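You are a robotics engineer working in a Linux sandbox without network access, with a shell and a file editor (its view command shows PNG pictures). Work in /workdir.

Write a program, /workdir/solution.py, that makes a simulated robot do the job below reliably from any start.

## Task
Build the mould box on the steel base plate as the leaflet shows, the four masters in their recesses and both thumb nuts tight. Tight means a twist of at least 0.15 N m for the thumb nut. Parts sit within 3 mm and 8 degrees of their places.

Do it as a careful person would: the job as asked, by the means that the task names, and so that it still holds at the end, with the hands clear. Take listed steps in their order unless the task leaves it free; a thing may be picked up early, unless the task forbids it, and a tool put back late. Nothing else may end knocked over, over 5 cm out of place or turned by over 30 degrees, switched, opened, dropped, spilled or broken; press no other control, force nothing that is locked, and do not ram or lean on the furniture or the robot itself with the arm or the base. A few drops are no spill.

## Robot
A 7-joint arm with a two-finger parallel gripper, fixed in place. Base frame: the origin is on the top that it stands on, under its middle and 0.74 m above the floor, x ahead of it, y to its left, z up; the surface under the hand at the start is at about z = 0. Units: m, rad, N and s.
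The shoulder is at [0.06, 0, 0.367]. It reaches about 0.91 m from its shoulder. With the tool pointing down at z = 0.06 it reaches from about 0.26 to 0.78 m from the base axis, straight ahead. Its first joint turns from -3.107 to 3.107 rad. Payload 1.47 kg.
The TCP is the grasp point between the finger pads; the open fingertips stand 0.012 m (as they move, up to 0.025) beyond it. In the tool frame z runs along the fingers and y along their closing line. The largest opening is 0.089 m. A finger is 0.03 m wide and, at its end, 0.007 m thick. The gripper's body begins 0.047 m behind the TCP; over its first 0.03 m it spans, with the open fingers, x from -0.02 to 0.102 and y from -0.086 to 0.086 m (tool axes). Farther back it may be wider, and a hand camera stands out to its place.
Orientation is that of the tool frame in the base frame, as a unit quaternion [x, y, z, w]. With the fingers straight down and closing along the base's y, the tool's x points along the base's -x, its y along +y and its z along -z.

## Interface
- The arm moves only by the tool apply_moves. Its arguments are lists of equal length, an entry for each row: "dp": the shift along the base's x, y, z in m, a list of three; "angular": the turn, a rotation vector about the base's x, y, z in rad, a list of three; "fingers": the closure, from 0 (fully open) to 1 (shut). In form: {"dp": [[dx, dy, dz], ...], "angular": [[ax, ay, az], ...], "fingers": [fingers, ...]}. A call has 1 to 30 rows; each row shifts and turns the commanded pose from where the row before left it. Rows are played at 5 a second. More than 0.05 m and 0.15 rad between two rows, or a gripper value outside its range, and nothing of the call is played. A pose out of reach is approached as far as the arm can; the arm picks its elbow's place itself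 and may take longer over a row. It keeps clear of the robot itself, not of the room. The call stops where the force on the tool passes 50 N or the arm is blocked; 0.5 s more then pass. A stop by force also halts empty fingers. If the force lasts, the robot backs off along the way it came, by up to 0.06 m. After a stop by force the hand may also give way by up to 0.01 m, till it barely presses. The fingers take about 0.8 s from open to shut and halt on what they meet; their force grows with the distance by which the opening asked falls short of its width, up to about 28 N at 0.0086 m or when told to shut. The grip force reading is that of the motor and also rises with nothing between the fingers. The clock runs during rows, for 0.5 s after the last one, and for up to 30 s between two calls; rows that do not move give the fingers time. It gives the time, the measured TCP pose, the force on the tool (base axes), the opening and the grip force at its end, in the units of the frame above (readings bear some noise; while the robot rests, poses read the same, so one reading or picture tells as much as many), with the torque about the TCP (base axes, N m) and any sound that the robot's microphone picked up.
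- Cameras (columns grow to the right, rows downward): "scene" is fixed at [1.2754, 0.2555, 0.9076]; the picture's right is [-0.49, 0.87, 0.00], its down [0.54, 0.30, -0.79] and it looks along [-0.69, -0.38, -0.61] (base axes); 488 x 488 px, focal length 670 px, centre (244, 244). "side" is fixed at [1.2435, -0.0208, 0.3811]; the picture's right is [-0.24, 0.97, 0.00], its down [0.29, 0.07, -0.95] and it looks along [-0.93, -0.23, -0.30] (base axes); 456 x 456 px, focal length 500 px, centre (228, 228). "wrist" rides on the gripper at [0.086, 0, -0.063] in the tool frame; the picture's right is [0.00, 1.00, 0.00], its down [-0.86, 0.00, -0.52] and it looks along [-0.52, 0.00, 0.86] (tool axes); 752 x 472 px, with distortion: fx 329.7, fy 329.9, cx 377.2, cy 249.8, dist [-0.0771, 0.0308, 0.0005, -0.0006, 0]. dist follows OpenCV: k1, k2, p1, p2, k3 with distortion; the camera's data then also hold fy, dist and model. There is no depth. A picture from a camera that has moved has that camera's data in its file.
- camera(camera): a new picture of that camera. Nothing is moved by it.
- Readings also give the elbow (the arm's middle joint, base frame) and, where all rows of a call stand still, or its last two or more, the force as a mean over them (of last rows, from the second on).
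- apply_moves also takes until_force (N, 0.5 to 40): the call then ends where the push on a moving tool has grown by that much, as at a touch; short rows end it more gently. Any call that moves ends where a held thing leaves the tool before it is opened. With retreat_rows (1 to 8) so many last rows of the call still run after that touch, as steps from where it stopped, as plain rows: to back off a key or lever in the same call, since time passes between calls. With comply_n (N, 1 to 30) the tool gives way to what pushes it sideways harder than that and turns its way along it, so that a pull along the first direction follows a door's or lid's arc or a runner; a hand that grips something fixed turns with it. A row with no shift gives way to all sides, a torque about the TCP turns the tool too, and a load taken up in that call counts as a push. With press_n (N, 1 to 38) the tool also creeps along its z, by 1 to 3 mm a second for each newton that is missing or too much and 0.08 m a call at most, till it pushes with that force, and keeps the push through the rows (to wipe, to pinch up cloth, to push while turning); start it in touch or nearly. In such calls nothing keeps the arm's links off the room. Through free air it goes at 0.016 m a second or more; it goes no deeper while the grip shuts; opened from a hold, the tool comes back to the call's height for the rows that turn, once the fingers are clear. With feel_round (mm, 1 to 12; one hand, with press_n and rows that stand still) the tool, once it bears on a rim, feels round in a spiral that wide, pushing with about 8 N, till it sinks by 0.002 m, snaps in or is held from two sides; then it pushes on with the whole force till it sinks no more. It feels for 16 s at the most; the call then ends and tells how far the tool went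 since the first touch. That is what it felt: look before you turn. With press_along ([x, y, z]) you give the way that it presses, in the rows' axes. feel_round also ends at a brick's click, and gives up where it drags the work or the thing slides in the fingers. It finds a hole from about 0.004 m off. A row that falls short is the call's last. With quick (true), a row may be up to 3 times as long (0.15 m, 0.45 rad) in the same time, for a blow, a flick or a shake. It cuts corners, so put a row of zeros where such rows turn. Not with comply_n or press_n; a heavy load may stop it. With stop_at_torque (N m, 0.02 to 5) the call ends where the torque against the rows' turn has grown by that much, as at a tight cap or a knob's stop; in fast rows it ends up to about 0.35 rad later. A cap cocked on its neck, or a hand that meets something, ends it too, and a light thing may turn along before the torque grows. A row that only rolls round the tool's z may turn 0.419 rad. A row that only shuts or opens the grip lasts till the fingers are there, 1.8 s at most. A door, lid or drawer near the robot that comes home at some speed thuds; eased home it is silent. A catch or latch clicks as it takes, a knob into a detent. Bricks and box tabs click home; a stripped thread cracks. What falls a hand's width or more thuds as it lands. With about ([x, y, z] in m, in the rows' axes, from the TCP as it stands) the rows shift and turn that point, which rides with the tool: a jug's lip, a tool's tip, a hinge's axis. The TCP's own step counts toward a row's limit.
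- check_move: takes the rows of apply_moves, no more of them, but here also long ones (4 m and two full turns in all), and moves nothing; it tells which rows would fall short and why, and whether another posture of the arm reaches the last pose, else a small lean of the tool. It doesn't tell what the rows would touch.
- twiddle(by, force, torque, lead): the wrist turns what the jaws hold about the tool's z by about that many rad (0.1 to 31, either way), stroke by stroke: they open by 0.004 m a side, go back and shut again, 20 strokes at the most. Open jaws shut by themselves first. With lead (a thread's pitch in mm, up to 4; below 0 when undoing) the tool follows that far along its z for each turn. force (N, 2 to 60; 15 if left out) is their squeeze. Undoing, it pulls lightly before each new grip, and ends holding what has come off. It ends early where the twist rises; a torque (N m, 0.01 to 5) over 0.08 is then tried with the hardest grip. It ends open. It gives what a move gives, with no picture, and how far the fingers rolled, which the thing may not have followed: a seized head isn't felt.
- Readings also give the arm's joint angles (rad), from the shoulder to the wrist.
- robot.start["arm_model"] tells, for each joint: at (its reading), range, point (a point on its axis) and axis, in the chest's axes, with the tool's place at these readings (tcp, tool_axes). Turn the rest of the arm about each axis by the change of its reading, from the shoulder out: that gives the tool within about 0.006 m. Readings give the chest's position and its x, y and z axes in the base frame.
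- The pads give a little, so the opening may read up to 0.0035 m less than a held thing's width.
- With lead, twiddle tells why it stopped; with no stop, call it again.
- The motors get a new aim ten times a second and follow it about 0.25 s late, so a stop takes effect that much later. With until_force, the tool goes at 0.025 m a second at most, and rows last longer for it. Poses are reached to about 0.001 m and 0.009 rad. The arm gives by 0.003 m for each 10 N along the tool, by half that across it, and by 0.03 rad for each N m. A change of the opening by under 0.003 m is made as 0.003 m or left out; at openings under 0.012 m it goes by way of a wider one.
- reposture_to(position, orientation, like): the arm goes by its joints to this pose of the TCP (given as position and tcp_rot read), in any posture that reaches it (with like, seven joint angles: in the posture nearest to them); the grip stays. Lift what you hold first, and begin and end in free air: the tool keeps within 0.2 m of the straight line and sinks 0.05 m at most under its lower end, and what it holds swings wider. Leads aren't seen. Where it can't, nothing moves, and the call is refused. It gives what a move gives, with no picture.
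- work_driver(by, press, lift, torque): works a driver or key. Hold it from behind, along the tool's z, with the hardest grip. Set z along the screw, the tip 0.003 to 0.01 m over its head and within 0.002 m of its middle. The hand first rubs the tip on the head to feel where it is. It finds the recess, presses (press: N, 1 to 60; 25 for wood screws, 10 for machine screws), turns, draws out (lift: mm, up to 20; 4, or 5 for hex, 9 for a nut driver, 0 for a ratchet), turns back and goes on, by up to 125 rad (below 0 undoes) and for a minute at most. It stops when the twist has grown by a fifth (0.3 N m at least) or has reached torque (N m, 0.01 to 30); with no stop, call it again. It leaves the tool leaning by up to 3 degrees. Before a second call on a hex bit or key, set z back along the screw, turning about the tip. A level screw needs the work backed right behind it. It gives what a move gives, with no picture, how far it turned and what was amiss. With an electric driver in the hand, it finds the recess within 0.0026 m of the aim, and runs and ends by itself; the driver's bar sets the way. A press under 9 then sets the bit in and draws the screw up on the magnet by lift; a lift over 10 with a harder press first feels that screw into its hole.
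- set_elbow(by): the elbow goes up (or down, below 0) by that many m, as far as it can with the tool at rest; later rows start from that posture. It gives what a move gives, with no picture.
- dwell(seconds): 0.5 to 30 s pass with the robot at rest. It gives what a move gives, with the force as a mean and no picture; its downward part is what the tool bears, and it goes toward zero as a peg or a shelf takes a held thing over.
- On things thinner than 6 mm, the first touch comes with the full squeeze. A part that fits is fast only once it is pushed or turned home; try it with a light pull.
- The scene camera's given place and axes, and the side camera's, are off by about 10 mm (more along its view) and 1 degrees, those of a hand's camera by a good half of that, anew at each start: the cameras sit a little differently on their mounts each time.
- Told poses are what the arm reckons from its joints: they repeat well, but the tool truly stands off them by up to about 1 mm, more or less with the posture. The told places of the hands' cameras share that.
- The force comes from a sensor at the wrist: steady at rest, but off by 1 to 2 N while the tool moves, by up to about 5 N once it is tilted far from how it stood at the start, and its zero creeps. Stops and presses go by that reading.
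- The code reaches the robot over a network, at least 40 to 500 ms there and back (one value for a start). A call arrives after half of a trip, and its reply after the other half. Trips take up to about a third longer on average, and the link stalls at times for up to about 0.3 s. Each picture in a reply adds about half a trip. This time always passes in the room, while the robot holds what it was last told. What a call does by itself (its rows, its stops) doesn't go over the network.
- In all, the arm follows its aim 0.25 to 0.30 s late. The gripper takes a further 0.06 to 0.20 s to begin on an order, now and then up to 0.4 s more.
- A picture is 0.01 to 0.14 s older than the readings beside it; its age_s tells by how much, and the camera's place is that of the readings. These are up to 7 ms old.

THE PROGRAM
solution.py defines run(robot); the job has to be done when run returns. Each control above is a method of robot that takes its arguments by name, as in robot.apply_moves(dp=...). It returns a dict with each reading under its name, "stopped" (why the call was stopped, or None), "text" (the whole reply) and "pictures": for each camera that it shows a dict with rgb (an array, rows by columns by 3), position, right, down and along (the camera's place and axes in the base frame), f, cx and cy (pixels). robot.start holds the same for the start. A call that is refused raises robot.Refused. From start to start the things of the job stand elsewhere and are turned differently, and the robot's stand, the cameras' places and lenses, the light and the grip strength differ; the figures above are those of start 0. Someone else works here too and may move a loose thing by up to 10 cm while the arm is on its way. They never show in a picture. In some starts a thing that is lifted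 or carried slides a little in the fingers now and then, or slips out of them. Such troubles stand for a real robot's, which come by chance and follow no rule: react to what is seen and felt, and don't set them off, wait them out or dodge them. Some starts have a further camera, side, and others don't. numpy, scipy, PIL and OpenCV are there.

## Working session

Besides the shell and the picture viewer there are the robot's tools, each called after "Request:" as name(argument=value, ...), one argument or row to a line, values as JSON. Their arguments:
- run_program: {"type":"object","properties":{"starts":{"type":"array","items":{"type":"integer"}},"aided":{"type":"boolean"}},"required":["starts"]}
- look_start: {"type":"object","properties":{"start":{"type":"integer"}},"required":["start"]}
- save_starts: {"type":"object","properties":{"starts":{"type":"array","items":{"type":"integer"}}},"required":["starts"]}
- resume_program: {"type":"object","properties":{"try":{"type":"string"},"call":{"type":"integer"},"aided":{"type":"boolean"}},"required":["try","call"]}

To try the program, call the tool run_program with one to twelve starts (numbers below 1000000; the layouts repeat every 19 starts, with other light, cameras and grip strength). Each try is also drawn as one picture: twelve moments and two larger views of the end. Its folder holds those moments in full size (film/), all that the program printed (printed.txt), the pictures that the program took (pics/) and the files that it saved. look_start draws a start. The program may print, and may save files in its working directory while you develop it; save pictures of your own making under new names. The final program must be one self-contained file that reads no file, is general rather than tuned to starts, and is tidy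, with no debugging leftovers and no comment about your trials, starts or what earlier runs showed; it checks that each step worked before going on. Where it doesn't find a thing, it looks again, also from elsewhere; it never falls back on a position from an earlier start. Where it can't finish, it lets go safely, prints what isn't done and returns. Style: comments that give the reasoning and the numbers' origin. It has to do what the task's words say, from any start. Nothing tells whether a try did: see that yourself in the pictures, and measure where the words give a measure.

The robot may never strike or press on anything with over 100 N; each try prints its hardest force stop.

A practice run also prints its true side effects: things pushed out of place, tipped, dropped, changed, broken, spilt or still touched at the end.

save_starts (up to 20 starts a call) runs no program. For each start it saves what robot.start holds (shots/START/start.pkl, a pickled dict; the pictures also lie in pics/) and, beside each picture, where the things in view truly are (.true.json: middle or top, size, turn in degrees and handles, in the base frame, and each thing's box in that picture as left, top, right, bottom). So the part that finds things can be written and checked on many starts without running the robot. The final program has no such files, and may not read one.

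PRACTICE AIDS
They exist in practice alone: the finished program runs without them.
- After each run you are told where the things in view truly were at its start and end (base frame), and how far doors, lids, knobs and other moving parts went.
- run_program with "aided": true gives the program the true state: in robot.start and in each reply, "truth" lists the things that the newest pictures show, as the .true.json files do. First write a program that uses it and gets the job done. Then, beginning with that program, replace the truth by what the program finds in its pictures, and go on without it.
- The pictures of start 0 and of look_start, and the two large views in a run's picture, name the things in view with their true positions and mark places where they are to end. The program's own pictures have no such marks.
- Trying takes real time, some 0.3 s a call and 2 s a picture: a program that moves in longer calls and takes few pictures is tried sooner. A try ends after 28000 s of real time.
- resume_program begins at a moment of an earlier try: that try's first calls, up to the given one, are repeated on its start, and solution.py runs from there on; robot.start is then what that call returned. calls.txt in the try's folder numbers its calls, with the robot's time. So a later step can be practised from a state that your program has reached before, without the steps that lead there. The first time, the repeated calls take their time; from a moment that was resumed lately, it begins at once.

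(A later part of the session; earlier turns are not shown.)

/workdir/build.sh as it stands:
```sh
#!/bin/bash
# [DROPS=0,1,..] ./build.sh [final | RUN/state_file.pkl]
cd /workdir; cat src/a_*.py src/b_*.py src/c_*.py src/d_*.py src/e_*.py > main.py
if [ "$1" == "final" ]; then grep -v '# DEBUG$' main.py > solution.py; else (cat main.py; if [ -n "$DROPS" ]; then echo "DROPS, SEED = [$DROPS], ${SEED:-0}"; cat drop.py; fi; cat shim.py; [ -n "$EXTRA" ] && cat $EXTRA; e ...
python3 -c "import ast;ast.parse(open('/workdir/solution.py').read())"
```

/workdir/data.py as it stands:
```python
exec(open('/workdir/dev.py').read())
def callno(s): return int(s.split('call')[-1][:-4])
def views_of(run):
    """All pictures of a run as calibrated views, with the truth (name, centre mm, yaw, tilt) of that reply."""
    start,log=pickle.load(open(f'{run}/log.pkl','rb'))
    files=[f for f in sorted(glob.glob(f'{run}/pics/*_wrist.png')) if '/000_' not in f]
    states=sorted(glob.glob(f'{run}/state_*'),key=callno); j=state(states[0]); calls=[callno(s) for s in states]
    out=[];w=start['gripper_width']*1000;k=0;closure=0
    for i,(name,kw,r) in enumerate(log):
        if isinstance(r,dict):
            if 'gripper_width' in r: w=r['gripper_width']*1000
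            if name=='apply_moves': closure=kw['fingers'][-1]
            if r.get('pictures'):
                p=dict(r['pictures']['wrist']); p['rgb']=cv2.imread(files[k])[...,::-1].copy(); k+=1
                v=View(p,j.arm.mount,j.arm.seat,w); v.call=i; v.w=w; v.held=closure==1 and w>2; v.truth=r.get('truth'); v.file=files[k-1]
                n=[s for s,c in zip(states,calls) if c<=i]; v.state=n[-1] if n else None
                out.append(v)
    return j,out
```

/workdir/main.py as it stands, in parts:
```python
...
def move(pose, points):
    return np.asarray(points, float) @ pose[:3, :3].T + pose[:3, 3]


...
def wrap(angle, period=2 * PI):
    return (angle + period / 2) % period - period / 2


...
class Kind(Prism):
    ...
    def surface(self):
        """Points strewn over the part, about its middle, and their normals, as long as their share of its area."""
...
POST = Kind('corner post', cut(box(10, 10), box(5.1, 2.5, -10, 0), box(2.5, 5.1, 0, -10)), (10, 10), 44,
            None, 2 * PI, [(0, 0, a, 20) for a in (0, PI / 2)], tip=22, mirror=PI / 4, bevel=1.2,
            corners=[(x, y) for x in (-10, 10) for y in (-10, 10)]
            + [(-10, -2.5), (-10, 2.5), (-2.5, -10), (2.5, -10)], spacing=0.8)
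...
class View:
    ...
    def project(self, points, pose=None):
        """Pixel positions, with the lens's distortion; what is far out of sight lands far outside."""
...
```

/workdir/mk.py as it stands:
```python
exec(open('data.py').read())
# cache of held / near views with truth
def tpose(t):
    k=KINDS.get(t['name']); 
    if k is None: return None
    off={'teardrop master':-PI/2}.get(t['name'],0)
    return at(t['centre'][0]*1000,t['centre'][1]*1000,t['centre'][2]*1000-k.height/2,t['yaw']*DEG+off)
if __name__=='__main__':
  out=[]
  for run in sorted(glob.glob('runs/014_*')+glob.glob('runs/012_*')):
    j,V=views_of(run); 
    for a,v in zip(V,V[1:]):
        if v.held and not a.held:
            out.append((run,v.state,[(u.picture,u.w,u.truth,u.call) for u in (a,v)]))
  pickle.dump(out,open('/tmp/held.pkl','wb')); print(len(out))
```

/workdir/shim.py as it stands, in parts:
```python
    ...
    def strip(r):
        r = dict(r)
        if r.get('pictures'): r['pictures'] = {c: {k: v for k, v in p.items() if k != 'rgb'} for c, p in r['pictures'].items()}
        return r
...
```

```bash
cd /workdir; cat shim.py drop.py ev.py vw.py dev.py; ls; ls runs | tail -30
```

```text
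# ---- development recorder
_run = run
def run(robot):
    import pickle, time, os
    log = []
    def strip(r):
        r = dict(r)
        if r.get('pictures'): r['pictures'] = {c: {k: v for k, v in p.items() if k != 'rgb'} for c, p in r['pictures'].items()}
        return r
    class Rec:
        Refused = robot.Refused
        start = robot.start
        def __getattr__(s, name):
            def call(**kw):
                try: r = getattr(robot, name)(**kw)
                except robot.Refused as e:
                    log.append((name, kw, str(e))); raise
                log.append((name, kw, strip(r))); return r
            return call
    kinds = {k.name: k for k in [*STOCK, PLATE]}
    class P(pickle.Pickler):
        def persistent_id(s, o):
            if isinstance(o, Rec): return ('robot',)
            if isinstance(o, Thing) and o in STEPS: return ('step', STEPS.index(o))
            if isinstance(o, Kind): return ('kind', o.name)
            if isinstance(o, Prism): return ('prism', o.half, o.height)
            if isinstance(o, type) and o.__name__ in ('Job', 'Arm', 'Thing', 'Grasp', 'View'): return ('class', o.__name__)
    rec = Rec()
    class U(pickle.Unpickler):
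        def persistent_load(s, p):
            return rec if p[0] == 'robot' else STEPS[p[1]] if p[0] == 'step' else kinds[p[1]] if p[0] == 'kind' else globals()[p[1]] if p[0] == 'class' else Prism(box(*p[1]), p[1], p[2])
    step, base = Job.advance, 0
    def save(self):
        with open(f'state_{len(self.built):02d}_call{base + len(log):04d}.pkl', 'wb') as f: P(f).dump(self.__dict__)
    rec.save, rec.log = save, log
    def saving(self, *a, **k):
        save(self)
        return step(self, *a, **k)
    Job.advance = saving
    if RESUME:
        base = int(RESUME.split('call')[-1][:-4])
        def init(self, robot):
            self.__dict__.update(U(open('/workdir/runs/' + RESUME, 'rb')).load())
        Job.__init__ = init
    t = time.time()
    import sys
    out, sys.stdout = sys.stdout, open('debug.txt', 'w', buffering=1)
    try: _run(rec)
    finally:
        sys.stdout = out
        print(''.join([x[:110].rstrip() + '\n' for x in open('debug.txt') if x.startswith(('Trying', 'SKIP', 'the ', 'Not', 'Done'))][:8]), end='')
        pickle.dump((strip(robot.start), log), open('log.pkl', 'wb')); print('real', round(time.time() - t), 'cpu', round(time.process_time()))


# ---- practice: let parts go in the air, to try the recovery
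_take, _dropped, _rng = Job.take, set(), np.random.default_rng(SEED + int(__import__('os').getcwd().split('start')[-1].split('/')[0] or 0) if 'start' in __import__('os').getcwd() else SEED)
def _dropping(self, thing, grasp):
    _take(self, thing, grasp)
    n = len(self.built)
    if n in DROPS and n not in _dropped:
        _dropped.add(n); arm = self.arm
        arm.line(raised(arm.pose, 35), 10)
        up = arm.pose
        t = np.r_[_rng.uniform(-1, 1, 2) * [0.6, 0.55], _rng.uniform(-0.5, 0.5)]
        if thing.kind is FRAME: t *= 0.3
        if thing.kind in WALLS: t[1] *= 0.4
        goal = at(*_rng.uniform(-20, 20, 2), 10) @ up @ twist([0, 0, 0, *t])
        if arm.posture(goal) is not None and self.room(move(goal, self.hull())) > 3: arm.line(goal, 10)
        print(f'DROP {thing.kind.name} {(t / DEG).round()}')
        arm.fingers(70)
        arm.line(raised(up, 20), 10)
        raise Slip('dropped for practice')
Job.take = _dropping
exec(open('mk.py').read().split("if __name__")[0])
cv2.setNumThreads(1)
if os.environ.get('X'): exec(open(os.environ['X']).read())
D=pickle.load(open('/tmp/drops.pkl','rb')); K=os.environ.get('K','')
from multiprocessing import Pool
def one(run):
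    out=[];prev=[];seen=[]
    for n,(r,name,spot,st,P,T) in enumerate(D):
        if r!=run or not re.search(K,name): continue
        j=state(st); kind=KINDS[name]; j.load=None
        S=[View(p,j.arm.mount,j.arm.seat,w) for p,w in P]
        C=lambda t:np.array(t['centre'])*1000
        mid=lambda th:(th.pose@th.kind.middle)[:3,3]
        # keep only the known things of that kind that are truly still there
        near=lambda th:min([np.linalg.norm(C(t)-mid(th)) for t in T]+[99])
        j.loose=[th for th in j.loose+prev if th.kind is not kind or near(th)<6]
        T=[t for t in T if min([np.linalg.norm(C(t)-mid(th)) for th in j.things(kind)]+[99])>6 and abs(C(t)[:2]-spot).max()<140]
        t0=time.time()
        F=[(m,p,w) for w,way in (('s',j.standing),('f',j.fallen)) for m,p in way(kind,S,at(*spot),(140,140))]
        F=[f for f in sorted(F,key=lambda f:-f[0]) if j.vacant(kind,f[1])]
        def err(p):
            c=(p@kind.middle)[:3,3]; t=min(T,key=lambda t:np.linalg.norm(C(t)-c),default=None)
            if t is None: return 999,0,0
            tt=t['tilt'] if kind is NUT else min(t['tilt'],180-t['tilt'])
            return np.linalg.norm(C(t)-c),tilt_of(p)/DEG,tt
        if not F: out.append((n,f'{name} none {len(T)}',None)); continue
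        m,p,w=F[0]; e,a,b=err(p); ok=e<3 and abs(a-b)<8
        wrong=[f for f in F if err(f[1])[0]>15]; other=[f for f in F if f[2]!=w and err(f[1])[0]<15]
        out.append((n,f"{'ok ' if ok else 'BAD' if T else 'out'} {name[:6]} {w} {m:.2f} e{e:.1f} tilt {a:.0f}/{b} z{(p@kind.middle)[2,3]:.0f} other {other[0][0] if other else 0:.2f} wrong {wrong[0][0] if wrong else 0:.2f} {time.time()-t0:.0f}s",p))
        if e<15: prev.append(Thing(kind,p))
    return out
if __name__=='__main__':
    R=sum(Pool(2).map(one,sorted({d[0] for d in D})),[]); pickle.dump(R,open('/tmp/ev.pkl','wb'))
    R.sort(key=lambda r:D[r[0]][1])
    for n,l,p in R:
        if os.environ.get('V') or not l.startswith('ok') or float(l.split(' e')[0].split()[-1])<1.35: print(n,l)
    print(sum(l.startswith('ok') for _,l,_ in R),'of',sum(not l.startswith('out') for _,l,_ in R))
exec(open('ev.py').read().split("from multiprocessing")[0])
R={n:(l,p) for n,l,p in pickle.load(open('/tmp/ev.pkl','rb'))}
rows=[]
for n in map(int,sys.argv[1:]):
    r,name,spot,st,P,T=D[n]; j=state(st); kind=KINDS[name]; S=[View(p,j.arm.mount,j.arm.seat,w) for p,w in P]
    mid=lambda th:(th.pose@th.kind.middle)[:3,3]
    T=[t for t in T if min([np.linalg.norm(np.array(t['centre'])*1000-mid(th)) for th in j.things(kind)]+[99])>6]
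    c=min((np.array(t['centre'])*1000 for t in T),key=lambda c:np.linalg.norm(c[:2]-spot)); h=90 if 'wall' in name else 36; row=[]
    for v in S:
        u=v.project(c).astype(int); crop=lambda im,s=1:cv2.resize(cv2.copyMakeBorder(im,h*s,h*s,h*s,h*s,0)[u[1]*s:(u[1]+2*h)*s,u[0]*s:(u[0]+2*h)*s],(150,150),interpolation=cv2.INTER_AREA if s>1 else cv2.INTER_CUBIC)
        p=R.get(n,(0,None))[1]
        row.append(crop(draw(v,kind,p,sc=2,gamma=1),2) if p is not None and os.environ.get('O') else crop(v.picture['rgb']))
        row.append(np.dstack([crop(np.clip(colour_map(kind,v,[])*127+128,0,255).astype(np.uint8))]*3))
    row=np.hstack(row); cv2.putText(row,str(n),(2,14),0,0.5,(255,0,0),2); rows.append(row)
rows+=[rows[0]*0]*(len(rows)%2)
cv2.imwrite('/tmp/a.png',np.vstack([np.hstack(rows[i:i+2]) for i in range(0,len(rows),2)])[...,::-1])
import pickle,glob,os,sys,time,re
exec(open('/workdir/main.py').read())
exec(open('/workdir/load.py').read().split('from view import montage')[1]); from view import montage
KINDS={k.name:k for k in [*STOCK,PLATE]}
def state(f):
    class U(pickle.Unpickler):
        def persistent_load(s,p): return None if p[0]=='robot' else STEPS[p[1]] if p[0]=='step' else KINDS[p[1]] if p[0]=='kind' else globals()[p[1]] if p[0]=='class' else Prism(box(*p[1]),p[1],p[2])
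    j=Job.__new__(Job); j.__dict__.update(U(open(f,'rb')).load()); return j
def opened(run,n=None):
    s,l,P,seat=pictures(run); j=state(sorted(glob.glob(f'{run}/state_{"%02d"%n if n is not None else ""}*'))[0])
    V=[View(p,j.arm.mount,j.arm.seat,p['w']) for p in P]
    return j,V,l
def draw(v,kind,pose,solids=(),sc=2,crop=None,im=None,col=(255,0,0),gamma=0.6):
    if im is None: im=cv2.resize(((v.picture['rgb']/255.)**gamma*255).astype(np.uint8),None,fx=sc,fy=sc,interpolation=cv2.INTER_CUBIC)
    P,_=v.edge_points(kind,pose,solids); uv=(v.project(move(pose,P))+0.5)*sc-0.5
    for u in uv: cv2.circle(im,(int(u[0]*8),int(u[1]*8)),7,col,-1,cv2.LINE_AA,3)
    if crop:
        c=np.clip((v.project(move(pose,[0,0,kind.height/2]))*sc).astype(int),0,np.array(im.shape[1::-1])); im=cv2.copyMakeBorder(im,crop,crop,crop,crop,0)[c[1]:c[1]+2*crop,c[0]:c[0]+2*crop]
    return im
np.set_printoptions(suppress=True,linewidth=150)
__pycache__
build.sh
data.py
dev.py
drop.py
ev.py
explib.py
g2.py
load.py
m1.py
m2.py
m3.py
m4.py
m5.py
m6.py
main.py
meas.py
mk.py
mkdrop.py
n1.py
par2.pkl
par3.pkl
pics
r1.py
r2.py
r3.py
r4.py
r5.py
runs
shim.py
shots
slides.py
slips.py
solution.py
src
src_v1
src_v2
start0
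t1.py
t10.py
t11.py
t12.py
t13.py
t14.py
t15.py
t16.py
t17.py
t18.py
t19.py
t2.py
t20.py
t3.py
t4.py
t5.py
t6.py
t7.py
t8.py
t9.py
truth.py
view.py
vw.py
w1.py
x_dropall.py
012_start2
012_start4
012_start5
012_start6
012_start7
012_start8
013_start4
014_start10
014_start11
014_start12
014_start13
014_start14
014_start15
014_start16
014_start17
014_start18
014_start5
014_start9
015_start0
015_start12
015_start16
015_start17
015_start3
015_start9
016_start1
016_start10
016_start12
016_start14
016_start4
016_start6
```

```bash
cd /workdir; ./build.sh; tail -3 solution.py
```

```text
        print(''.join([x[:110].rstrip() + '\n' for x in open('debug.txt') if x.startswith(('Trying', 'SKIP', 'the ', 'Not', 'Done'))][:8]), end='')
        pickle.dump((strip(robot.start), log), open('log.pkl', 'wb')); print('real', round(time.time() - t), 'cpu', round(time.process_time()))
RESUME = ''
```

Request:
run_program(
  starts=[19,20,21,22,23,24],
  aided=true,
)

```text
start 19: the program ran to its end; ended at 1072 s after 545 calls; force stops 0; side effects: none; picture: runs/017_start19/film.png
truly, at the start (base frame, m): ring master middle [0.383, -0.173, 0.006], turned -53.0 degrees; hexagon master middle [0.562, -0.154, 0.006], turned 25.0 degrees; teardrop master middle [0.288, -0.441, 0.006], turned 129.0 degrees; heart master middle [0.469, -0.205, 0.006], turned 144.0 degrees; corner post middle [0.417, -0.221, 0.022], turned 39.0 degrees; corner post middle [0.505, -0.441, 0.022], turned 33.0 degrees; corner post middle [0.184, -0.422, 0.022], turned 153.0 degrees; corner post middle [0.239, -0.056, 0.022], turned -179.0 degrees; long wall middle [0.223, -0.326, 0.024], turned -165.0 degrees; long wall middle [0.231, -0.355, 0.024], turned -165.0 degrees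; short wall middle [0.208, -0.268, 0.024], turned -165.0 degrees; short wall middle [0.215, -0.297, 0.024], turned -165.0 degrees; clamp frame middle [0.638, -0.319, 0.004], turned -100.0 degrees; thumb nut middle [0.641, -0.068, 0.008], turned -69.0 degrees; thumb nut middle [0.449, -0.146, 0.008], turned -145.0 degrees; moulding base plate middle [0.424, -0.325, 0.033], turned 180.0 degrees
truly, at the end (base frame, m): ring master middle [0.448, -0.343, 0.019], turned -113.0 degrees; hexagon master middle [0.401, -0.342, 0.019], turned -60.0 degrees; teardrop master middle [0.448, -0.308, 0.019], turned -91.0 degrees; heart master middle [0.4, -0.308, 0.019], turned -180.0 degrees; corner post middle [0.482, -0.368, 0.03], turned -90.0 degrees; corner post middle [0.481, -0.282, 0.03], turned 0.0 degrees; corner post middle [0.367, -0.369, 0.03], turned -180.0 degrees; corner post middle [0.367, -0.282, 0.03], turned 90.0 degrees; long wall middle [0.425, -0.282, 0.034], turned 180.0 degrees; long wall middle [0.425, -0.368, 0.034], turned -180.0 degrees; short wall middle [0.368, -0.326, 0.034], turned 90.0 degrees; short wall middle [0.482, -0.326, 0.034], turned 90.0 degrees; clamp frame middle [0.424, -0.326, 0.056], turned 0.0 degrees; thumb nut middle [0.507, -0.325, 0.073], turned -105.0 degrees; thumb nut middle [0.341, -0.325, 0.073], turned 153.0 degrees; moulding base plate middle [0.424, -0.325, 0.033], turned -180.0 degrees
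Trying again: the part slipped out of the fingers.
Trying again: the part slipped out of the fingers.
Done.
real 1205 cpu 69

start 20: the program ran to its end; ended at 839 s after 458 calls; force stops 0; side effects: none; picture: runs/017_start20/film.png
truly, at the start (base frame, m): ring master middle [0.487, -0.118, 0.006], turned 50.0 degrees; hexagon master middle [0.501, -0.39, 0.006], turned -32.0 degrees; teardrop master middle [0.391, -0.305, 0.006], turned 160.0 degrees; heart master middle [0.605, -0.149, 0.006], turned -80.0 degrees; corner post middle [0.425, -0.052, 0.022], turned 150.0 degrees; corner post middle [0.554, -0.157, 0.022], turned -116.0 degrees; corner post middle [0.311, -0.332, 0.022], turned 33.0 degrees; corner post middle [0.447, -0.165, 0.022], turned -93.0 degrees; long wall middle [0.335, -0.22, 0.024], turned 180.0 degrees; long wall middle [0.335, -0.25, 0.024], turned 180.0 degrees; short wall middle [0.335, -0.16, 0.024], turned 180.0 degrees; short wall middle [0.335, -0.19, 0.024], turned 180.0 degrees; clamp frame middle [0.735, -0.209, 0.004], turned -98.0 degrees; thumb nut middle [0.568, -0.075, 0.008], turned 156.0 degrees; thumb nut middle [0.383, -0.107, 0.008], turned -48.0 degrees; wall rack middle [0.335, -0.205, 0.008], turned 180.0 degrees
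truly, at the end (base frame, m): ring master middle [0.547, -0.292, 0.019], turned -40.0 degrees; hexagon master middle [0.5, -0.292, 0.019], turned -120.0 degrees; teardrop master middle [0.547, -0.258, 0.019], turned -90.0 degrees; heart master middle [0.5, -0.258, 0.019], turned -180.0 degrees; corner post middle [0.467, -0.232, 0.03], turned 90.0 degrees; corner post middle [0.581, -0.318, 0.03], turned -90.0 degrees; corner post middle [0.467, -0.318, 0.03], turned -180.0 degrees; corner post middle [0.581, -0.232, 0.03], turned 0.0 degrees; long wall middle [0.524, -0.232, 0.034], turned 180.0 degrees; long wall middle [0.524, -0.318, 0.034], turned -180.0 degrees; short wall middle [0.467, -0.276, 0.034], turned 91.0 degrees; short wall middle [0.581, -0.276, 0.034], turned 91.0 degrees; clamp frame middle [0.524, -0.275, 0.056], turned 0.0 degrees; thumb nut middle [0.607, -0.275, 0.073], turned 125.0 degrees; thumb nut middle [0.441, -0.275, 0.073], turned -77.0 degrees; moulding base plate middle [0.524, -0.275, 0.033], turned 180.0 degrees
Done.
real 1047 cpu 60

start 21: the program ran to its end; ended at 929 s after 519 calls; force stops 0; side effects: none; picture: runs/017_start21/film.png
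truly, at the start (base frame, m): ring master middle [0.459, -0.175, 0.006], turned -178.0 degrees; hexagon master middle [0.368, -0.119, 0.006], turned -67.0 degrees; teardrop master middle [0.302, -0.013, 0.006], turned -142.0 degrees; heart master middle [0.471, -0.128, 0.006], turned -61.0 degrees; corner post middle [0.256, 0.011, 0.022], turned 108.0 degrees; corner post middle [0.286, -0.152, 0.022], turned -37.0 degrees; corner post middle [0.304, -0.394, 0.022], turned 135.0 degrees; corner post middle [0.375, -0.386, 0.022], turned -47.0 degrees; long wall middle [0.166, -0.382, 0.024], turned -178.0 degrees; long wall middle [0.167, -0.412, 0.024], turned -178.0 degrees; short wall middle [0.164, -0.322, 0.024], turned -178.0 degrees; short wall middle [0.165, -0.352, 0.024], turned -178.0 degrees; clamp frame middle [0.578, -0.303, 0.004], turned 82.0 degrees; thumb nut middle [0.468, -0.051, 0.008], turned 165.0 degrees; thumb nut middle [0.204, -0.211, 0.008], turned 42.0 degrees; wall rack middle [0.165, -0.367, 0.008], turned -178.0 degrees
truly, at the end (base frame, m): ring master middle [0.397, -0.293, 0.019], turned 153.0 degrees; hexagon master middle [0.35, -0.293, 0.019], turned -120.0 degrees; teardrop master middle [0.397, -0.258, 0.019], turned -89.0 degrees; heart master middle [0.351, -0.258, 0.019], turned -180.0 degrees; corner post middle [0.317, -0.232, 0.03], turned 91.0 degrees; corner post middle [0.317, -0.318, 0.03], turned -180.0 degrees; corner post middle [0.431, -0.232, 0.03], turned 0.0 degrees; corner post middle [0.431, -0.318, 0.03], turned -90.0 degrees; long wall middle [0.375, -0.233, 0.034], turned 180.0 degrees; long wall middle [0.375, -0.318, 0.034], turned 180.0 degrees; short wall middle [0.317, -0.275, 0.034],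 turned 90.0 degrees; short wall middle [0.431, -0.276, 0.034], turned 90.0 degrees; clamp frame middle [0.375, -0.276, 0.056], turned -180.0 degrees; thumb nut middle [0.291, -0.275, 0.073], turned 105.0 degrees; thumb nut middle [0.457, -0.275, 0.073], turned 133.0 degrees; moulding base plate middle [0.374, -0.275, 0.033], turned -180.0 degrees
Trying again: the hexagon master is not where it was seen.
Done.
real 1132 cpu 71

start 22: the program ran to its end; ended at 916 s after 508 calls; force stops 0; side effects: none; picture: runs/017_start22/film.png
truly, at the start (base frame, m): ring master middle [0.652, -0.205, 0.006], turned -44.0 degrees; hexagon master middle [0.439, -0.28, 0.006], turned 177.0 degrees; teardrop master middle [0.728, -0.172, 0.006], turned 129.0 degrees; heart master middle [0.578, -0.252, 0.006], turned 163.0 degrees; corner post middle [0.583, 0.059, 0.022], turned -167.0 degrees; corner post middle [0.518, -0.264, 0.022], turned -109.0 degrees; corner post middle [0.695, -0.096, 0.022], turned 105.0 degrees; corner post middle [0.634, -0.019, 0.022], turned -65.0 degrees; long wall middle [0.701, -0.276, 0.024], turned -45.0 degrees; long wall middle [0.722, -0.255, 0.024], turned -45.0 degrees; short wall middle [0.658, -0.319, 0.024], turned -45.0 degrees; short wall middle [0.68, -0.298, 0.024], turned -45.0 degrees; clamp frame middle [0.459, 0.054, 0.004], turned 47.0 degrees; thumb nut middle [0.234, 0.016, 0.008], turned -46.0 degrees; thumb nut middle [0.304, -0.012, 0.008], turned -93.0 degrees; white bead middle [0.355, 0.13, 0.006], turned -152.0 degrees
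truly, at the end (base frame, m): ring master middle [0.561, -0.079, 0.019], turned 46.0 degrees; hexagon master middle [0.596, -0.112, 0.019], turned -105.0 degrees; teardrop master middle [0.538, -0.103, 0.019], turned 45.0 degrees; heart master middle [0.572, -0.136, 0.019], turned -44.0 degrees; corner post middle [0.576, -0.178, 0.03], turned -134.0 degrees; corner post middle [0.637, -0.117, 0.03], turned -45.0 degrees; corner post middle [0.496, -0.097, 0.03], turned 135.0 degrees; corner post middle [0.556, -0.036, 0.03], turned 45.0 degrees; long wall middle [0.536, -0.137, 0.034], turned -46.0 degrees; long wall middle [0.598, -0.077, 0.034], turned -45.0 degrees; short wall middle [0.607, -0.147, 0.034], turned 45.0 degrees; short wall middle [0.526, -0.066, 0.034], turned 45.0 degrees; clamp frame middle [0.567, -0.107, 0.056], turned -45.0 degrees; thumb nut middle [0.625, -0.165, 0.073], turned -112.0 degrees; thumb nut middle [0.507, -0.048, 0.073], turned -63.0 degrees; moulding base plate middle [0.566, -0.107, 0.033], turned -45.0 degrees
Trying again: the part slipped out of the fingers.
Done.
real 1185 cpu 72

start 23: the program ran to its end; ended at 792 s after 447 calls; force stops 0; side effects: none; picture: runs/017_start23/film.png
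truly, at the start (base frame, m): ring master middle [0.725, -0.02, 0.006], turned -163.0 degrees; hexagon master middle [0.757, -0.08, 0.006], turned 100.0 degrees; teardrop master middle [0.399, -0.048, 0.006], turned -110.0 degrees; heart master middle [0.406, -0.345, 0.006], turned -110.0 degrees; corner post middle [0.294, -0.087, 0.022], turned -128.0 degrees; corner post middle [0.481, -0.107, 0.022], turned 49.0 degrees; corner post middle [0.388, -0.101, 0.022], turned 108.0 degrees; corner post middle [0.542, -0.357, 0.022], turned -83.0 degrees; long wall middle [0.311, -0.264, 0.024], turned 173.0 degrees; long wall middle [0.307, -0.293, 0.024], turned 173.0 degrees; short wall middle [0.318, -0.204, 0.024], turned 173.0 degrees; short wall middle [0.315, -0.234, 0.024], turned 173.0 degrees; clamp frame middle [0.719, -0.268, 0.004], turned -96.0 degrees; thumb nut middle [0.534, -0.07, 0.008], turned 151.0 degrees; thumb nut middle [0.62, -0.337, 0.008], turned -173.0 degrees; wall rack middle [0.313, -0.249, 0.008], turned 173.0 degrees
truly, at the end (base frame, m): ring master middle [0.548, -0.241, 0.019], turned 168.0 degrees; hexagon master middle [0.501, -0.241, 0.019], turned 61.0 degrees; teardrop master middle [0.548, -0.207, 0.019], turned -92.0 degrees; heart master middle [0.501, -0.207, 0.019], turned -180.0 degrees; corner post middle [0.581, -0.181, 0.03], turned 0.0 degrees; corner post middle [0.582, -0.267, 0.03], turned -90.0 degrees; corner post middle [0.468, -0.267, 0.03], turned -179.0 degrees; corner post middle [0.467, -0.181, 0.03], turned 91.0 degrees; long wall middle [0.525, -0.181, 0.034], turned -180.0 degrees; long wall middle [0.525, -0.266, 0.034], turned -180.0 degrees; short wall middle [0.468, -0.225, 0.034], turned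 91.0 degrees; short wall middle [0.581, -0.224, 0.034], turned 90.0 degrees; clamp frame middle [0.525, -0.224, 0.056], turned 0.0 degrees; thumb nut middle [0.607, -0.224, 0.073], turned 151.0 degrees; thumb nut middle [0.441, -0.224, 0.073], turned 158.0 degrees; moulding base plate middle [0.524, -0.224, 0.033], turned -180.0 degrees
Done.
real 1020 cpu 60

start 24: the program ran to its end; ended at 902 s after 519 calls; force stops 0; side effects: none; picture: runs/017_start24/film.png
truly, at the start (base frame, m): ring master middle [0.487, 0.363, 0.006], turned 68.0 degrees; hexagon master middle [0.415, 0.302, 0.006], turned -10.0 degrees; teardrop master middle [0.224, 0.188, 0.006], turned 55.0 degrees; heart master middle [0.508, 0.056, 0.006], turned -104.0 degrees; corner post middle [0.677, 0.181, 0.022], turned 22.0 degrees; corner post middle [0.336, 0.251, 0.022], turned 70.0 degrees; corner post middle [0.396, 0.228, 0.022], turned 116.0 degrees; corner post middle [0.642, 0.153, 0.022], turned -24.0 degrees; long wall middle [0.372, 0.095, 0.024], turned -135.0 degrees; long wall middle [0.393, 0.074, 0.024], turned -135.0 degrees; short wall middle [0.33, 0.137, 0.024], turned -135.0 degrees; short wall middle [0.351, 0.116, 0.024], turned -135.0 degrees; clamp frame middle [0.609, 0.415, 0.004], turned 150.0 degrees; thumb nut middle [0.697, 0.52, 0.008], turned 15.0 degrees; thumb nut middle [0.61, 0.111, 0.008], turned -153.0 degrees; moulding base plate middle [0.53, 0.211, 0.033], turned -135.0 degrees
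truly, at the end (base frame, m): ring master middle [0.559, 0.215, 0.019], turned -54.0 degrees; hexagon master middle [0.526, 0.182, 0.019], turned -75.0 degrees; teardrop master middle [0.535, 0.239, 0.019], turned -45.0 degrees; heart master middle [0.501, 0.206, 0.019], turned -135.0 degrees; corner post middle [0.541, 0.281, 0.03], turned 45.0 degrees; corner post middle [0.46, 0.201, 0.03], turned 135.0 degrees; corner post middle [0.52, 0.14, 0.03], turned -135.0 degrees; corner post middle [0.601, 0.22, 0.03], turned -45.0 degrees; long wall middle [0.5, 0.241, 0.034], turned -135.0 degrees; long wall middle [0.561, 0.18, 0.034], turned -135.0 degrees; short wall middle [0.491, 0.17, 0.034], turned 135.0 degrees; short wall middle [0.571, 0.251, 0.034], turned 134.0 degrees; clamp frame middle [0.531, 0.211, 0.056], turned -135.0 degrees; thumb nut middle [0.472, 0.152, 0.073], turned 72.0 degrees; thumb nut middle [0.589, 0.269, 0.073], turned 178.0 degrees; moulding base plate middle [0.53, 0.211, 0.033], turned -135.0 degrees
Done.
real 1165 cpu 82
```

```bash
cd /workdir; grep -h "sits" runs/017_*/debug.txt | awk '{k=$2" "$3; v=$4; if(!(k in mn)||v<mn[k])mn[k]=v; s[k]+=v;n[k]++} END{for(k in n)print k,n[k],mn[k],s[k]/n[k]}'; echo; grep -h "sits" runs/017_*/debug.txt | python3 -c "
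import sys,re,numpy as np
R=[]
for l in sys.stdin:
    a=re.findall(r'\[([^\]]*)\]',l); p=np.array(a[0].split(),float); r=np.array(a[1].split(),float); R.append((np.linalg.norm(p),np.linalg.norm(r),l.strip()))
for r in sorted(R,key=lambda r:-r[0])[:40]:
    if 'nut' not in r[2]: print(r[2])
print()
for r in sorted(R,key=lambda r:-r[1])[:6]: print(r[2])
"; grep -c "lower" runs/017_*/debug.txt; grep -c feel runs/017_*/debug.txt; grep -B12 -A22 "Trying" runs/017_start19/debug.txt | cut -c1-170 | head -90
```

```text
long wall 24 0.72 0.889583
ring master 18 0.68 0.836111
teardrop master 18 0.80 0.892778
clamp frame 12 0.67 0.7525
short wall 24 0.71 0.855833
corner post 48 0.68 0.816875
heart master 18 0.60 0.852778
thumb nut 24 0.21 0.36125
hexagon master 18 0.72 0.858333

sits long wall 0.91 [-1.1  0.6  0.9] [-0.1  0.  -0.1]
sits heart master 0.81 [-0.  -1.3 -0.6] [-0.1 -0.9 -0.5]
sits long wall 0.78 [ 1.2 -0.1  0.2] [-0.8 -0.2 -0.8]
sits heart master 0.82 [ 0.1 -1.2 -0.2] [ 0.1 -0.1 -0.3]
sits long wall 0.81 [-1.1 -0.4  0.2] [-0.4  0.3 -0.2]
sits teardrop master 0.91 [0.3 0.3 1.1] [ 0.  -0.1  0.2]
sits short wall 0.83 [0.8 0.5 0.7] [-0.1  0.1  0.1]
sits corner post 0.75 [-0.   0.7 -0.8] [ 1.  -0.8  1.4]
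sits short wall 0.79 [0.9 0.5 0.2] [-0.   0.2 -0.1]
sits long wall 0.85 [-0.3  0.   1. ] [-0.   0.6 -0.1]
sits heart master 0.87 [-0.8 -0.6  0.2] [-0.  -0.   0.1]
sits short wall 0.88 [ 0.7  0.7 -0.2] [ 0.  -0.1  0.2]
sits ring master 0.86 [ 0.4 -0.9  0. ] [-0.2 -0.   0. ]
sits short wall 0.84 [0.7 0.3 0.6] [ 0.1  0.2 -0.3]
sits clamp frame 0.78 [-0.8  0.5  0.1] [0.  0.1 0.2]
sits hexagon master 0.80 [ 0.7 -0.4 -0.5] [ 0.3  0.4 -0. ]
sits short wall 0.86 [ 0.7 -0.2  0.5] [0.  0.3 0.6]
sits heart master 0.91 [-0.8 -0.3  0.2] [-0.1 -0.1  0.1]
sits ring master 0.85 [ 0.3 -0.8  0.2] [-0.3 -0.1 -0. ]
sits teardrop master 0.87 [-0.3 -0.2  0.8] [ 0.3 -0.5 -0.4]

sits thumb nut 0.31 [-0.3  0.5 -0.3] [-1.8  1.3 -0. ]
sits thumb nut 0.33 [-0.2 -0.1 -2.7] [ 1.5  1.5 -0. ]
sits teardrop master 0.91 [-0.2 -0.8  0.1] [ 0.  -0.   2.1]
sits corner post 0.75 [-0.   0.7 -0.8] [ 1.  -0.8  1.4]
sits corner post 0.73 [-0.2  0.3  0.6] [1.5 0.  0.8]
sits thumb nut 0.45 [ 0.1 -1.   0.3] [ 1.6 -0.3 -0. ]
runs/017_start19/debug.txt:15
runs/017_start20/debug.txt:15
runs/017_start21/debug.txt:15
runs/017_start22/debug.txt:22
runs/017_start23/debug.txt:15
runs/017_start24/debug.txt:16
runs/017_start19/debug.txt:2
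runs/017_start20/debug.txt:1
runs/017_start21/debug.txt:3
runs/017_start22/debug.txt:5
runs/017_start23/debug.txt:2
runs/017_start24/debug.txt:3
 plate 0.86 [0.3 0.1 0.2] -0.1
  sits corner post 0.90 [-0.3 -0.2 -0.2] [ 0.1 -0.1  0.4]
corner post: cost inf t 430
  awkward 2.3 of 560
  near: met 0.96 moved [-1.1 -0.7 -0. ] -0.8
  grip 19.9 of 20 stop None err [-0.3  0.2 -0.6] F [0.0, 0.0, -0.3]
  put down at [ 325. -206.   -0.] tilt 0 tool 20
  down 0.0
  corner post 1.86@325,-206,22/0 0.53@465,-264,22/0
corner post: cost 1.31 t 498
  near: met 0.97 moved [-0.4  0.3  0. ] -0.0
  grip 19.9 of 20 stop None err [-0.2 -0.4  0.2] F [0.3, 0.1, -0.1]
Trying again: the part slipped out of the fingers.
  corner post 1.73@330,-213,22/0
corner post: cost 1.31 t 545
  near: met 0.97 moved [-0.1  0.4 -0. ] -0.5
  grip 19.9 of 20 stop None err [-0.   0.6  0.3] F [0.8, 0.0, 0.2]
  held 0.56 [-0.9  0.1  2.3] [ 0.   0.1 -0.1] plate 0.83 [-0.2 -0.3 -0.2] -0.1
  lower short -0.4 err [ 0.2 -0.8] F [0.1, 0.4, 0.7] T [-0.02, 0.06, 0.0]
 plate 0.87 [-0.  -0.1 -0.1] 0.1
  sits corner post 0.92 [ 0.  0. -0.] [ 0.  -0.2 -0.1]
  rack 1.74@220,-312,7/0 0.80@237,-374,7/0
  long wall 1.86@231,-356,24/0 1.83@224,-326,24/0 1.18@202,-301,24/0
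  short wall 1.71@216,-297,24/0 1.51@208,-269,24/0 1.14@218,-359,24/0
short wall: cost 4.62 t 613
  near: met 0.83 moved [-0.1 -0.3  0. ] -0.7
  grip 3.9 of 4 stop None err [-0.1  0.6 -0.2] F [0.6, 0.3, 0.0]
  held 0.84 [-0.4 -0.  -0.2] [-0.  -0.  -0.1] plate 0.84 [ 0.  -0.4  0.5] -0.1
  lower short -0.5 err [ 0.5 -0.7] F [0.0, 0.6, 1.1] T [-0.07, 0.07, -0.02]
 plate 0.84 [-0.  -0.2  0.2] -0.0
  sits short wall 0.93 [ 0.5  0.5 -0.1] [-0.1 -0.  -0.2]
  rack 1.82@220,-312,7/0 0.81@237,-373,7/0
  long wall 1.83@223,-327,24/0 1.83@231,-356,24/0 0.99@221,-265,24/0
  short wall 1.54@208,-269,24/0 1.14@218,-360,24/0
short wall: cost 4.56 t 685
  near: met 0.86 moved [0.  0.2 0. ] -0.4
  grip 3.9 of 4 stop None err [ 0.4 -0.2  0.6] F [0.6, 0.0, 0.1]
Trying again: the part slipped out of the fingers.
  rack 1.85@220,-312,7/0 0.82@159,-327,7/0
  long wall 1.83@224,-327,24/0 1.06@221,-265,24/0
  short wall 1.69@208,-269,24/0 1.19@211,-330,24/0
short wall: cost 4.56 t 731
  near: met 0.86 moved [-0.3 -0.4  0. ] 0.0
  grip 3.9 of 4 stop None err [-0.2  0.4 -0.2] F [0.8, 0.5, -0.3]
  held 0.89 [ 0.3 -0.2  0. ] [-0.   0.   0.1] plate 0.77 [-0.1 -0.3  0.6] -0.1
  lower short -0.6 err [ 0.3 -0.1] F [0.4, 0.5, 0.8] T [-0.12, 0.12, -0.02]
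 plate 0.79 [ 0.1 -0.4  0.6] -0.1
  sits short wall 0.93 [ 0.5  0.3 -0.1] [-0. -0.  0.]
  rack 1.88@220,-312,7/0 0.84@159,-328,7/0
  long wall 1.80@223,-327,24/0 1.77@231,-356,24/0 0.80@218,-265,24/0
long wall: cost 2.34 t 801
  near: met 0.93 moved [0.2 0.1 0. ] -0.0
  grip 3.9 of 4 stop None err [-0.4 -0.  -0.1] F [0.8, 0.4, 0.3]
  held 0.86 [-0.2  0.  -0.1] [-0.  -0.  -0.1] plate 0.88 [-0.3  0.2  0.2] -0.1
  lower short 0.0 err [ 0.1 -0.5] F [0.6, -0.1, 0.8] T [-0.03, 0.09, 0.0]
 plate 0.88 [-0.   0.1  0.4] -0.1
  sits long wall 0.94 [-0.2 -0.   0. ] [ 0.3  0.  -0. ]
  rack 1.94@220,-312,7/0 0.91@160,-328,7/0
  long wall 1.85@231,-356,24/0 0.75@224,-324,24/0
long wall: cost 2.29 t 871
```

```bash
cd /workdir; sed -i 's/u=v.project(c).astype(int);/u=np.clip(v.project(c).astype(int),0,[751,471]);/' vw.py; python3 vw.py 6 18 29 15 8 31 36 46 56 17 21 47 20 26 72 33 50 && python3 -c "
import cv2;print(cv2.imread('/tmp/a.png').shape)"
```

```text
(1350, 1800, 3)
```

View /tmp/a.png

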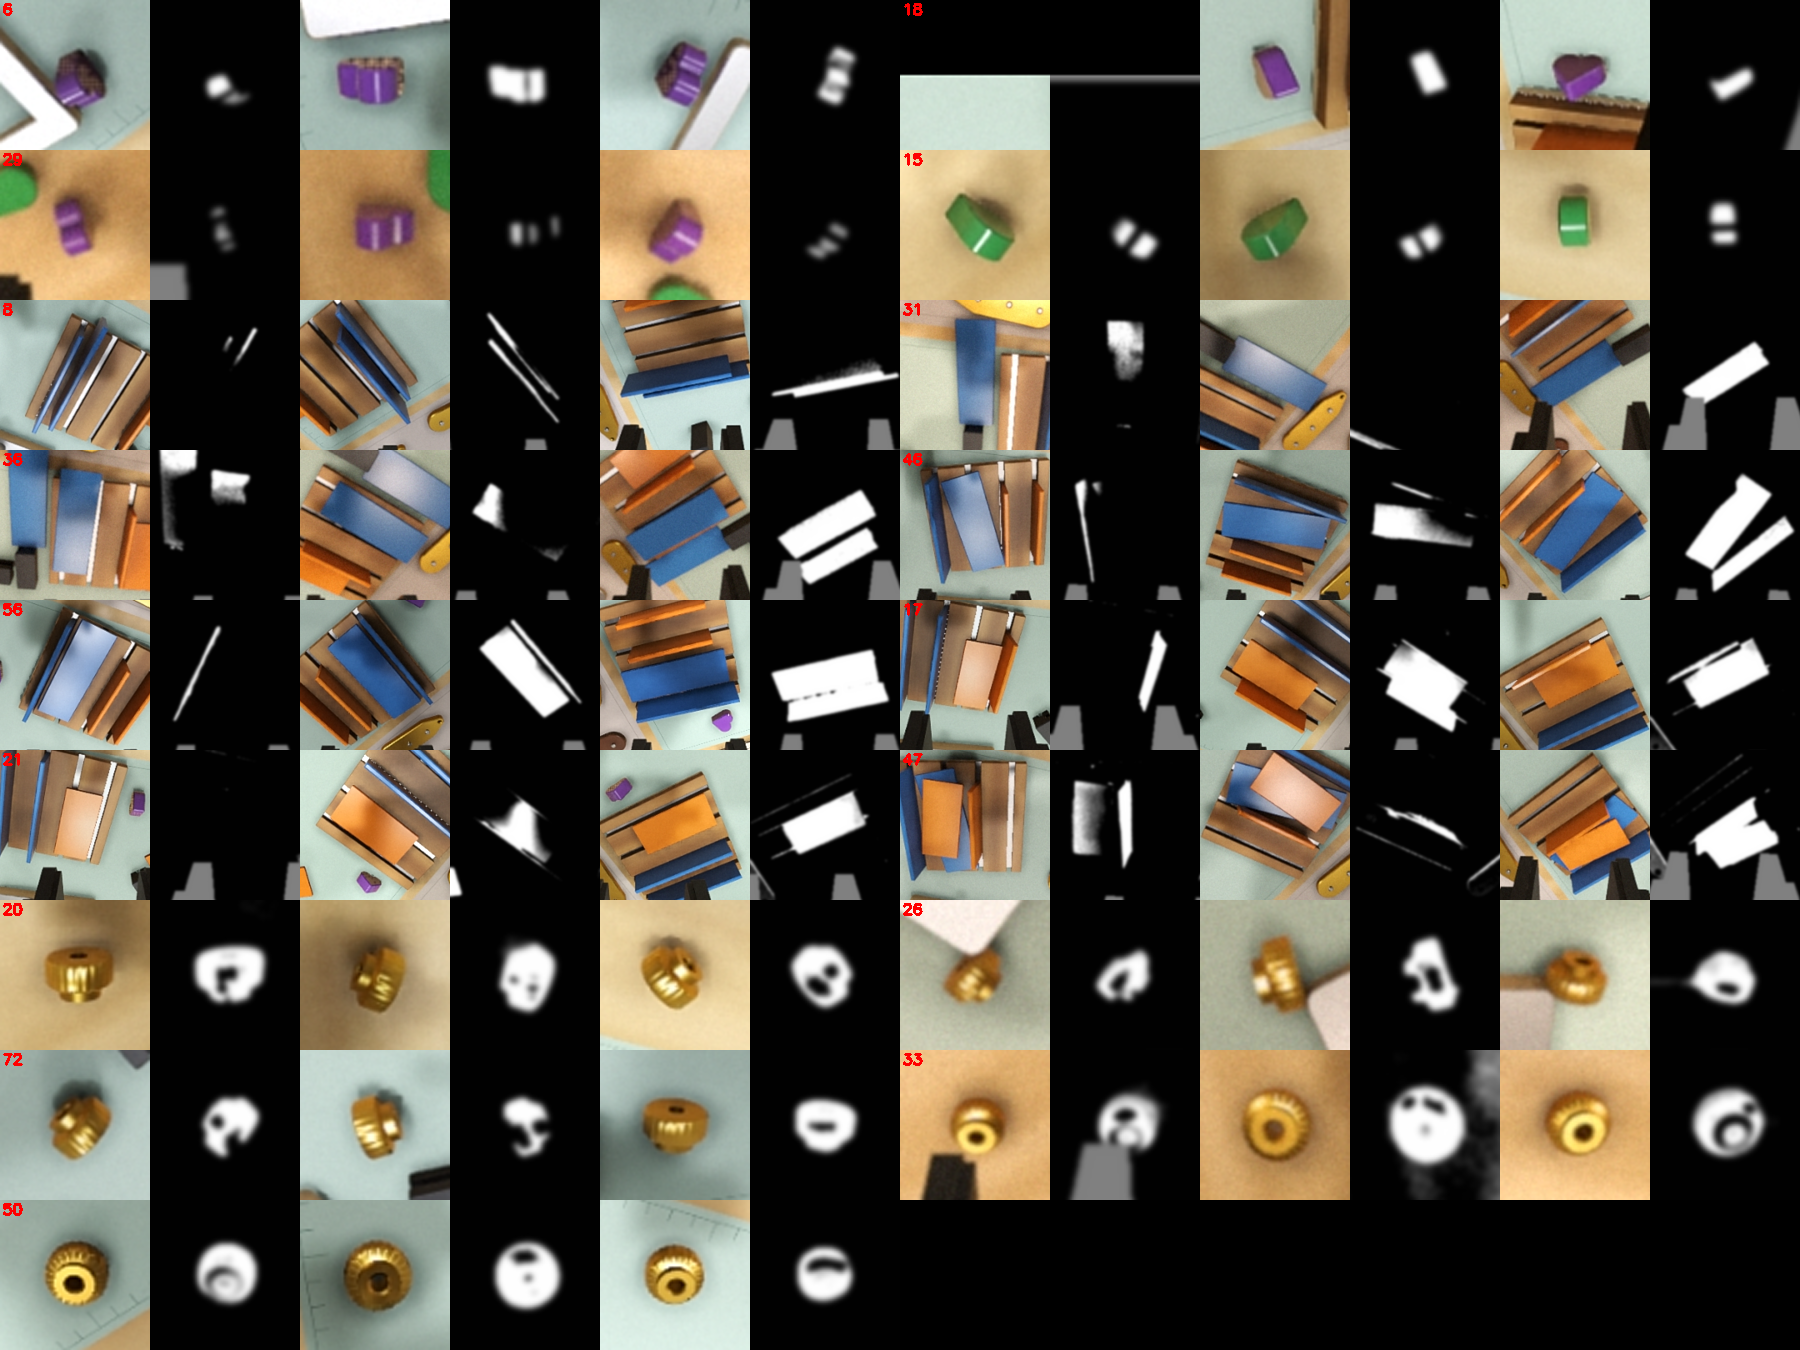

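```bash
cd /workdir; cat slips.py; cat mk.py | head -40; python3 - <<'E'
import pickle,glob,numpy as np
for r in sorted(glob.glob('runs/017_*')):
    s,l=pickle.load(open(r+'/log.pkl','rb'))
    for i,(n,kw,x) in enumerate(l):
        if isinstance(x,dict) and x.get('stopped') and 'left' in x['stopped']:
            for k in range(i-2,i+1):
                print(r,k,l[k][0],len(l[k][1].get('dp',[])),round(l[k][2]['time_s'],1),np.round(np.array(l[k][2]['position'])*1000),l[k][2]['gripper_width'],l[k][2].get('sound'))
            print(x['text'][:600])
E
```

```text
import pickle,sys,glob,numpy as np
for run in sys.argv[1:]:
    s,l=pickle.load(open(run+'/log.pkl','rb'))
    tg=None
    for i,(n,kw,r) in enumerate(l):
        if not isinstance(r,dict) or 'position' not in r: continue
        if n=='apply_moves' and kw['fingers'][0]==1 and (tg is None): tg=(i,r['time_s'],np.array(r['position']))
        if n=='apply_moves' and kw['fingers'][0]<1: tg=None
        if r.get('stopped') and 'left the tool' in r['stopped']:
            print(run,'call',i,'grip call',tg[0],'dt',round(r['time_s']-tg[1],1),'from',tg[2],'d',((np.array(r['position'])-tg[2])*1000).round(),n,len(kw.get('dp',[])),r['stopped'][:22],r.get('sound'), [x for x in r['text'].split('\n') if 'ound' in x or 'thud' in x])
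exec(open('data.py').read())
# cache of held / near views with truth
def tpose(t):
    k=KINDS.get(t['name']); 
    if k is None: return None
    off={'teardrop master':-PI/2}.get(t['name'],0)
    return at(t['centre'][0]*1000,t['centre'][1]*1000,t['centre'][2]*1000-k.height/2,t['yaw']*DEG+off)
if __name__=='__main__':
  out=[]
  for run in sorted(glob.glob('runs/014_*')+glob.glob('runs/012_*')):
    j,V=views_of(run); 
    for a,v in zip(V,V[1:]):
        if v.held and not a.held:
            out.append((run,v.state,[(u.picture,u.w,u.truth,u.call) for u in (a,v)]))
  pickle.dump(out,open('/tmp/held.pkl','wb')); print(len(out))
runs/017_start19 247 apply_moves 4 518.1 [ 324. -206.   66.] 0.0199 None
runs/017_start19 248 apply_moves 3 519.5 [ 325. -206.  100.] 0.0199 None
runs/017_start19 249 apply_moves 8 520.9 [ 346. -241.  100.] 0.0 None
time_s: 520.9
position: [0.3463, -0.2413, 0.1004]
tcp_rot: [0.751, -0.66, -0.002, 0.0]
force: [-0.5, 0.3, -0.2]
wrist_torque: [-0.05, -0.05, -0.01]
gripper_width: 0.0
grasp_force: 21.9
joint angles: [-0.63, 0.202, -0.063, 2.592, 0.042, 0.351, 0.709]
elbow: [0.147, -0.0682, 0.643]
joints allow a turn about the tool's z of: [3.142, -4.538]
chest position: [0.0001, 0.0, 0.3671]
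chest axes: [[1.0, 0.0001, 0.0], [-0.0001, 1.0, 0.0], [0.0, 0.0, 1.0]]
stopped in row 4: the held thing left the tool; the commanded pose is now the measured one
runs/017_start19 345 apply_moves 5 700.6 [ 195. -273.   51.] 0.0148 None
runs/017_start19 346 apply_moves 3 702.4 [ 195. -273.   51.] 0.0039 None
runs/017_start19 347 apply_moves 4 704.0 [ 194. -272.   70.] 0.0 None
time_s: 704.0
position: [0.1944, -0.272, 0.0705]
tcp_rot: [0.991, 0.133, 0.0, 0.002]
force: [0.3, 0.1, -0.5]
wrist_torque: [-0.02, 0.06, -0.01]
gripper_width: 0.0
grasp_force: 22.9
joint angles: [-1.098, 0.18, -0.012, 2.827, 0.01, 0.131, -1.386]
elbow: [0.1069, -0.093, 0.6461]
joints allow a turn about the tool's z of: [5.411, -2.618]
chest position: [0.0001, -0.0001, 0.3671]
chest axes: [[1.0, 0.0, 0.0], [0.0, 1.0, 0.0], [0.0, 0.0, 1.0]]
stopped in row 4: the held thing left the tool; the commanded pose is now the measured one
runs/017_start22 454 apply_moves 4 834.2 [234.  15.  52.] 0.0248 None
runs/017_start22 455 apply_moves 6 837.8 [324.  24.  90.] 0.0248 None
runs/017_start22 456 apply_moves 13 840.7 [383. -69.  90.] 0.0 None
time_s: 840.7
position: [0.383, -0.0693, 0.0897]
tcp_rot: [0.961, -0.278, -0.002, 0.0]
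force: [-0.4, 0.3, 0.0]
wrist_torque: [-0.05, -0.05, -0.02]
gripper_width: 0.0
grasp_force: 20.4
joint angles: [-0.183, 0.147, -0.024, 2.744, 0.017, 0.255, 0.34]
elbow: [0.153, -0.0189, 0.6489]
joints allow a turn about the tool's z of: [3.491, -4.189]
chest position: [-0.0001, -0.0002, 0.367]
chest axes: [[1.0, 0.0, 0.0], [0.0, 1.0, 0.0], [0.0, 0.0, 1.0]]
stopped in row 13: the held thing left the tool; the commanded pose is now the measured one
```

```bash
cd /workdir; cat > p1.py <<'E'
def colour_map(kind, view, others):
    ground = cv2.medianBlur(view.picture['rgb'], 81).astype(np.float32)
    ratio = np.log((view.image + 8) / (ground + 8))
    shade = ratio.mean(2)
    odd = np.clip(np.linalg.norm(ratio - shade[..., None], axis=2) / 0.1 + np.maximum(-shade - 0.45, 0) / 0.15 - 1, 0, 1)
    if kind is POST:
        own = np.clip((-shade - 0.55) / 0.25, 0, 1) * np.clip((130 - view.image.max(2)) / 30, 0, 1)
        sure = own
    else:
        sure = colour_match(kind, view.image)
        own = colour_match(kind, view.image, 0.45)
    patch = cv2.morphologyEx(sure.astype(np.float32), cv2.MORPH_CLOSE, np.ones((7, 7)))
    near = cv2.dilate(patch, np.ones((13, 13)))
    votes = np.maximum.reduce([2 * patch - 1, 1.4 * odd * near - 1, (1 + 0.4 * odd) * own - 1]).astype(np.float32) * view.free
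    for other, pose in others:
        outline = view.project(move(pose @ other.middle, other.surface[0]))
        cv2.fillConvexPoly(votes, cv2.convexHull(outline.astype(np.int32)), 0)
    return cv2.GaussianBlur(votes, (0, 0), 1.0)

def colour_match(kind, rgb, pale=1.0):
    hue, saturation, value = cv2.split(cv2.cvtColor(np.clip(rgb / 255, 0, 1).astype(np.float32), cv2.COLOR_RGB2HSV))
    if kind is POST:
        return np.clip((0.42 - value) / 0.12, 0, 1)
    if kind.colour is None:
        return np.clip((0.2 - saturation) / 0.08, 0, 1)
    own, tolerance, least = kind.colour
    return np.clip(2 - 2 * abs(wrap(hue - own, 360)) / (1.5 * tolerance), 0, 1) \
        * np.clip((saturation - least * pale) / 0.12 + 0.5, 0, 1)
E
X=p1.py python3 vw.py 6 18 29 15 8 31 36 46 56 17 21 47 20 26 72 33; python3 -c "
import cv2;a=cv2.imread('/tmp/a.png');cv2.imwrite('/tmp/a.png',cv2.resize(a,None,fx=0.75,fy=0.75,interpolation=cv2.INTER_AREA))"
```

```text
(no output)
```

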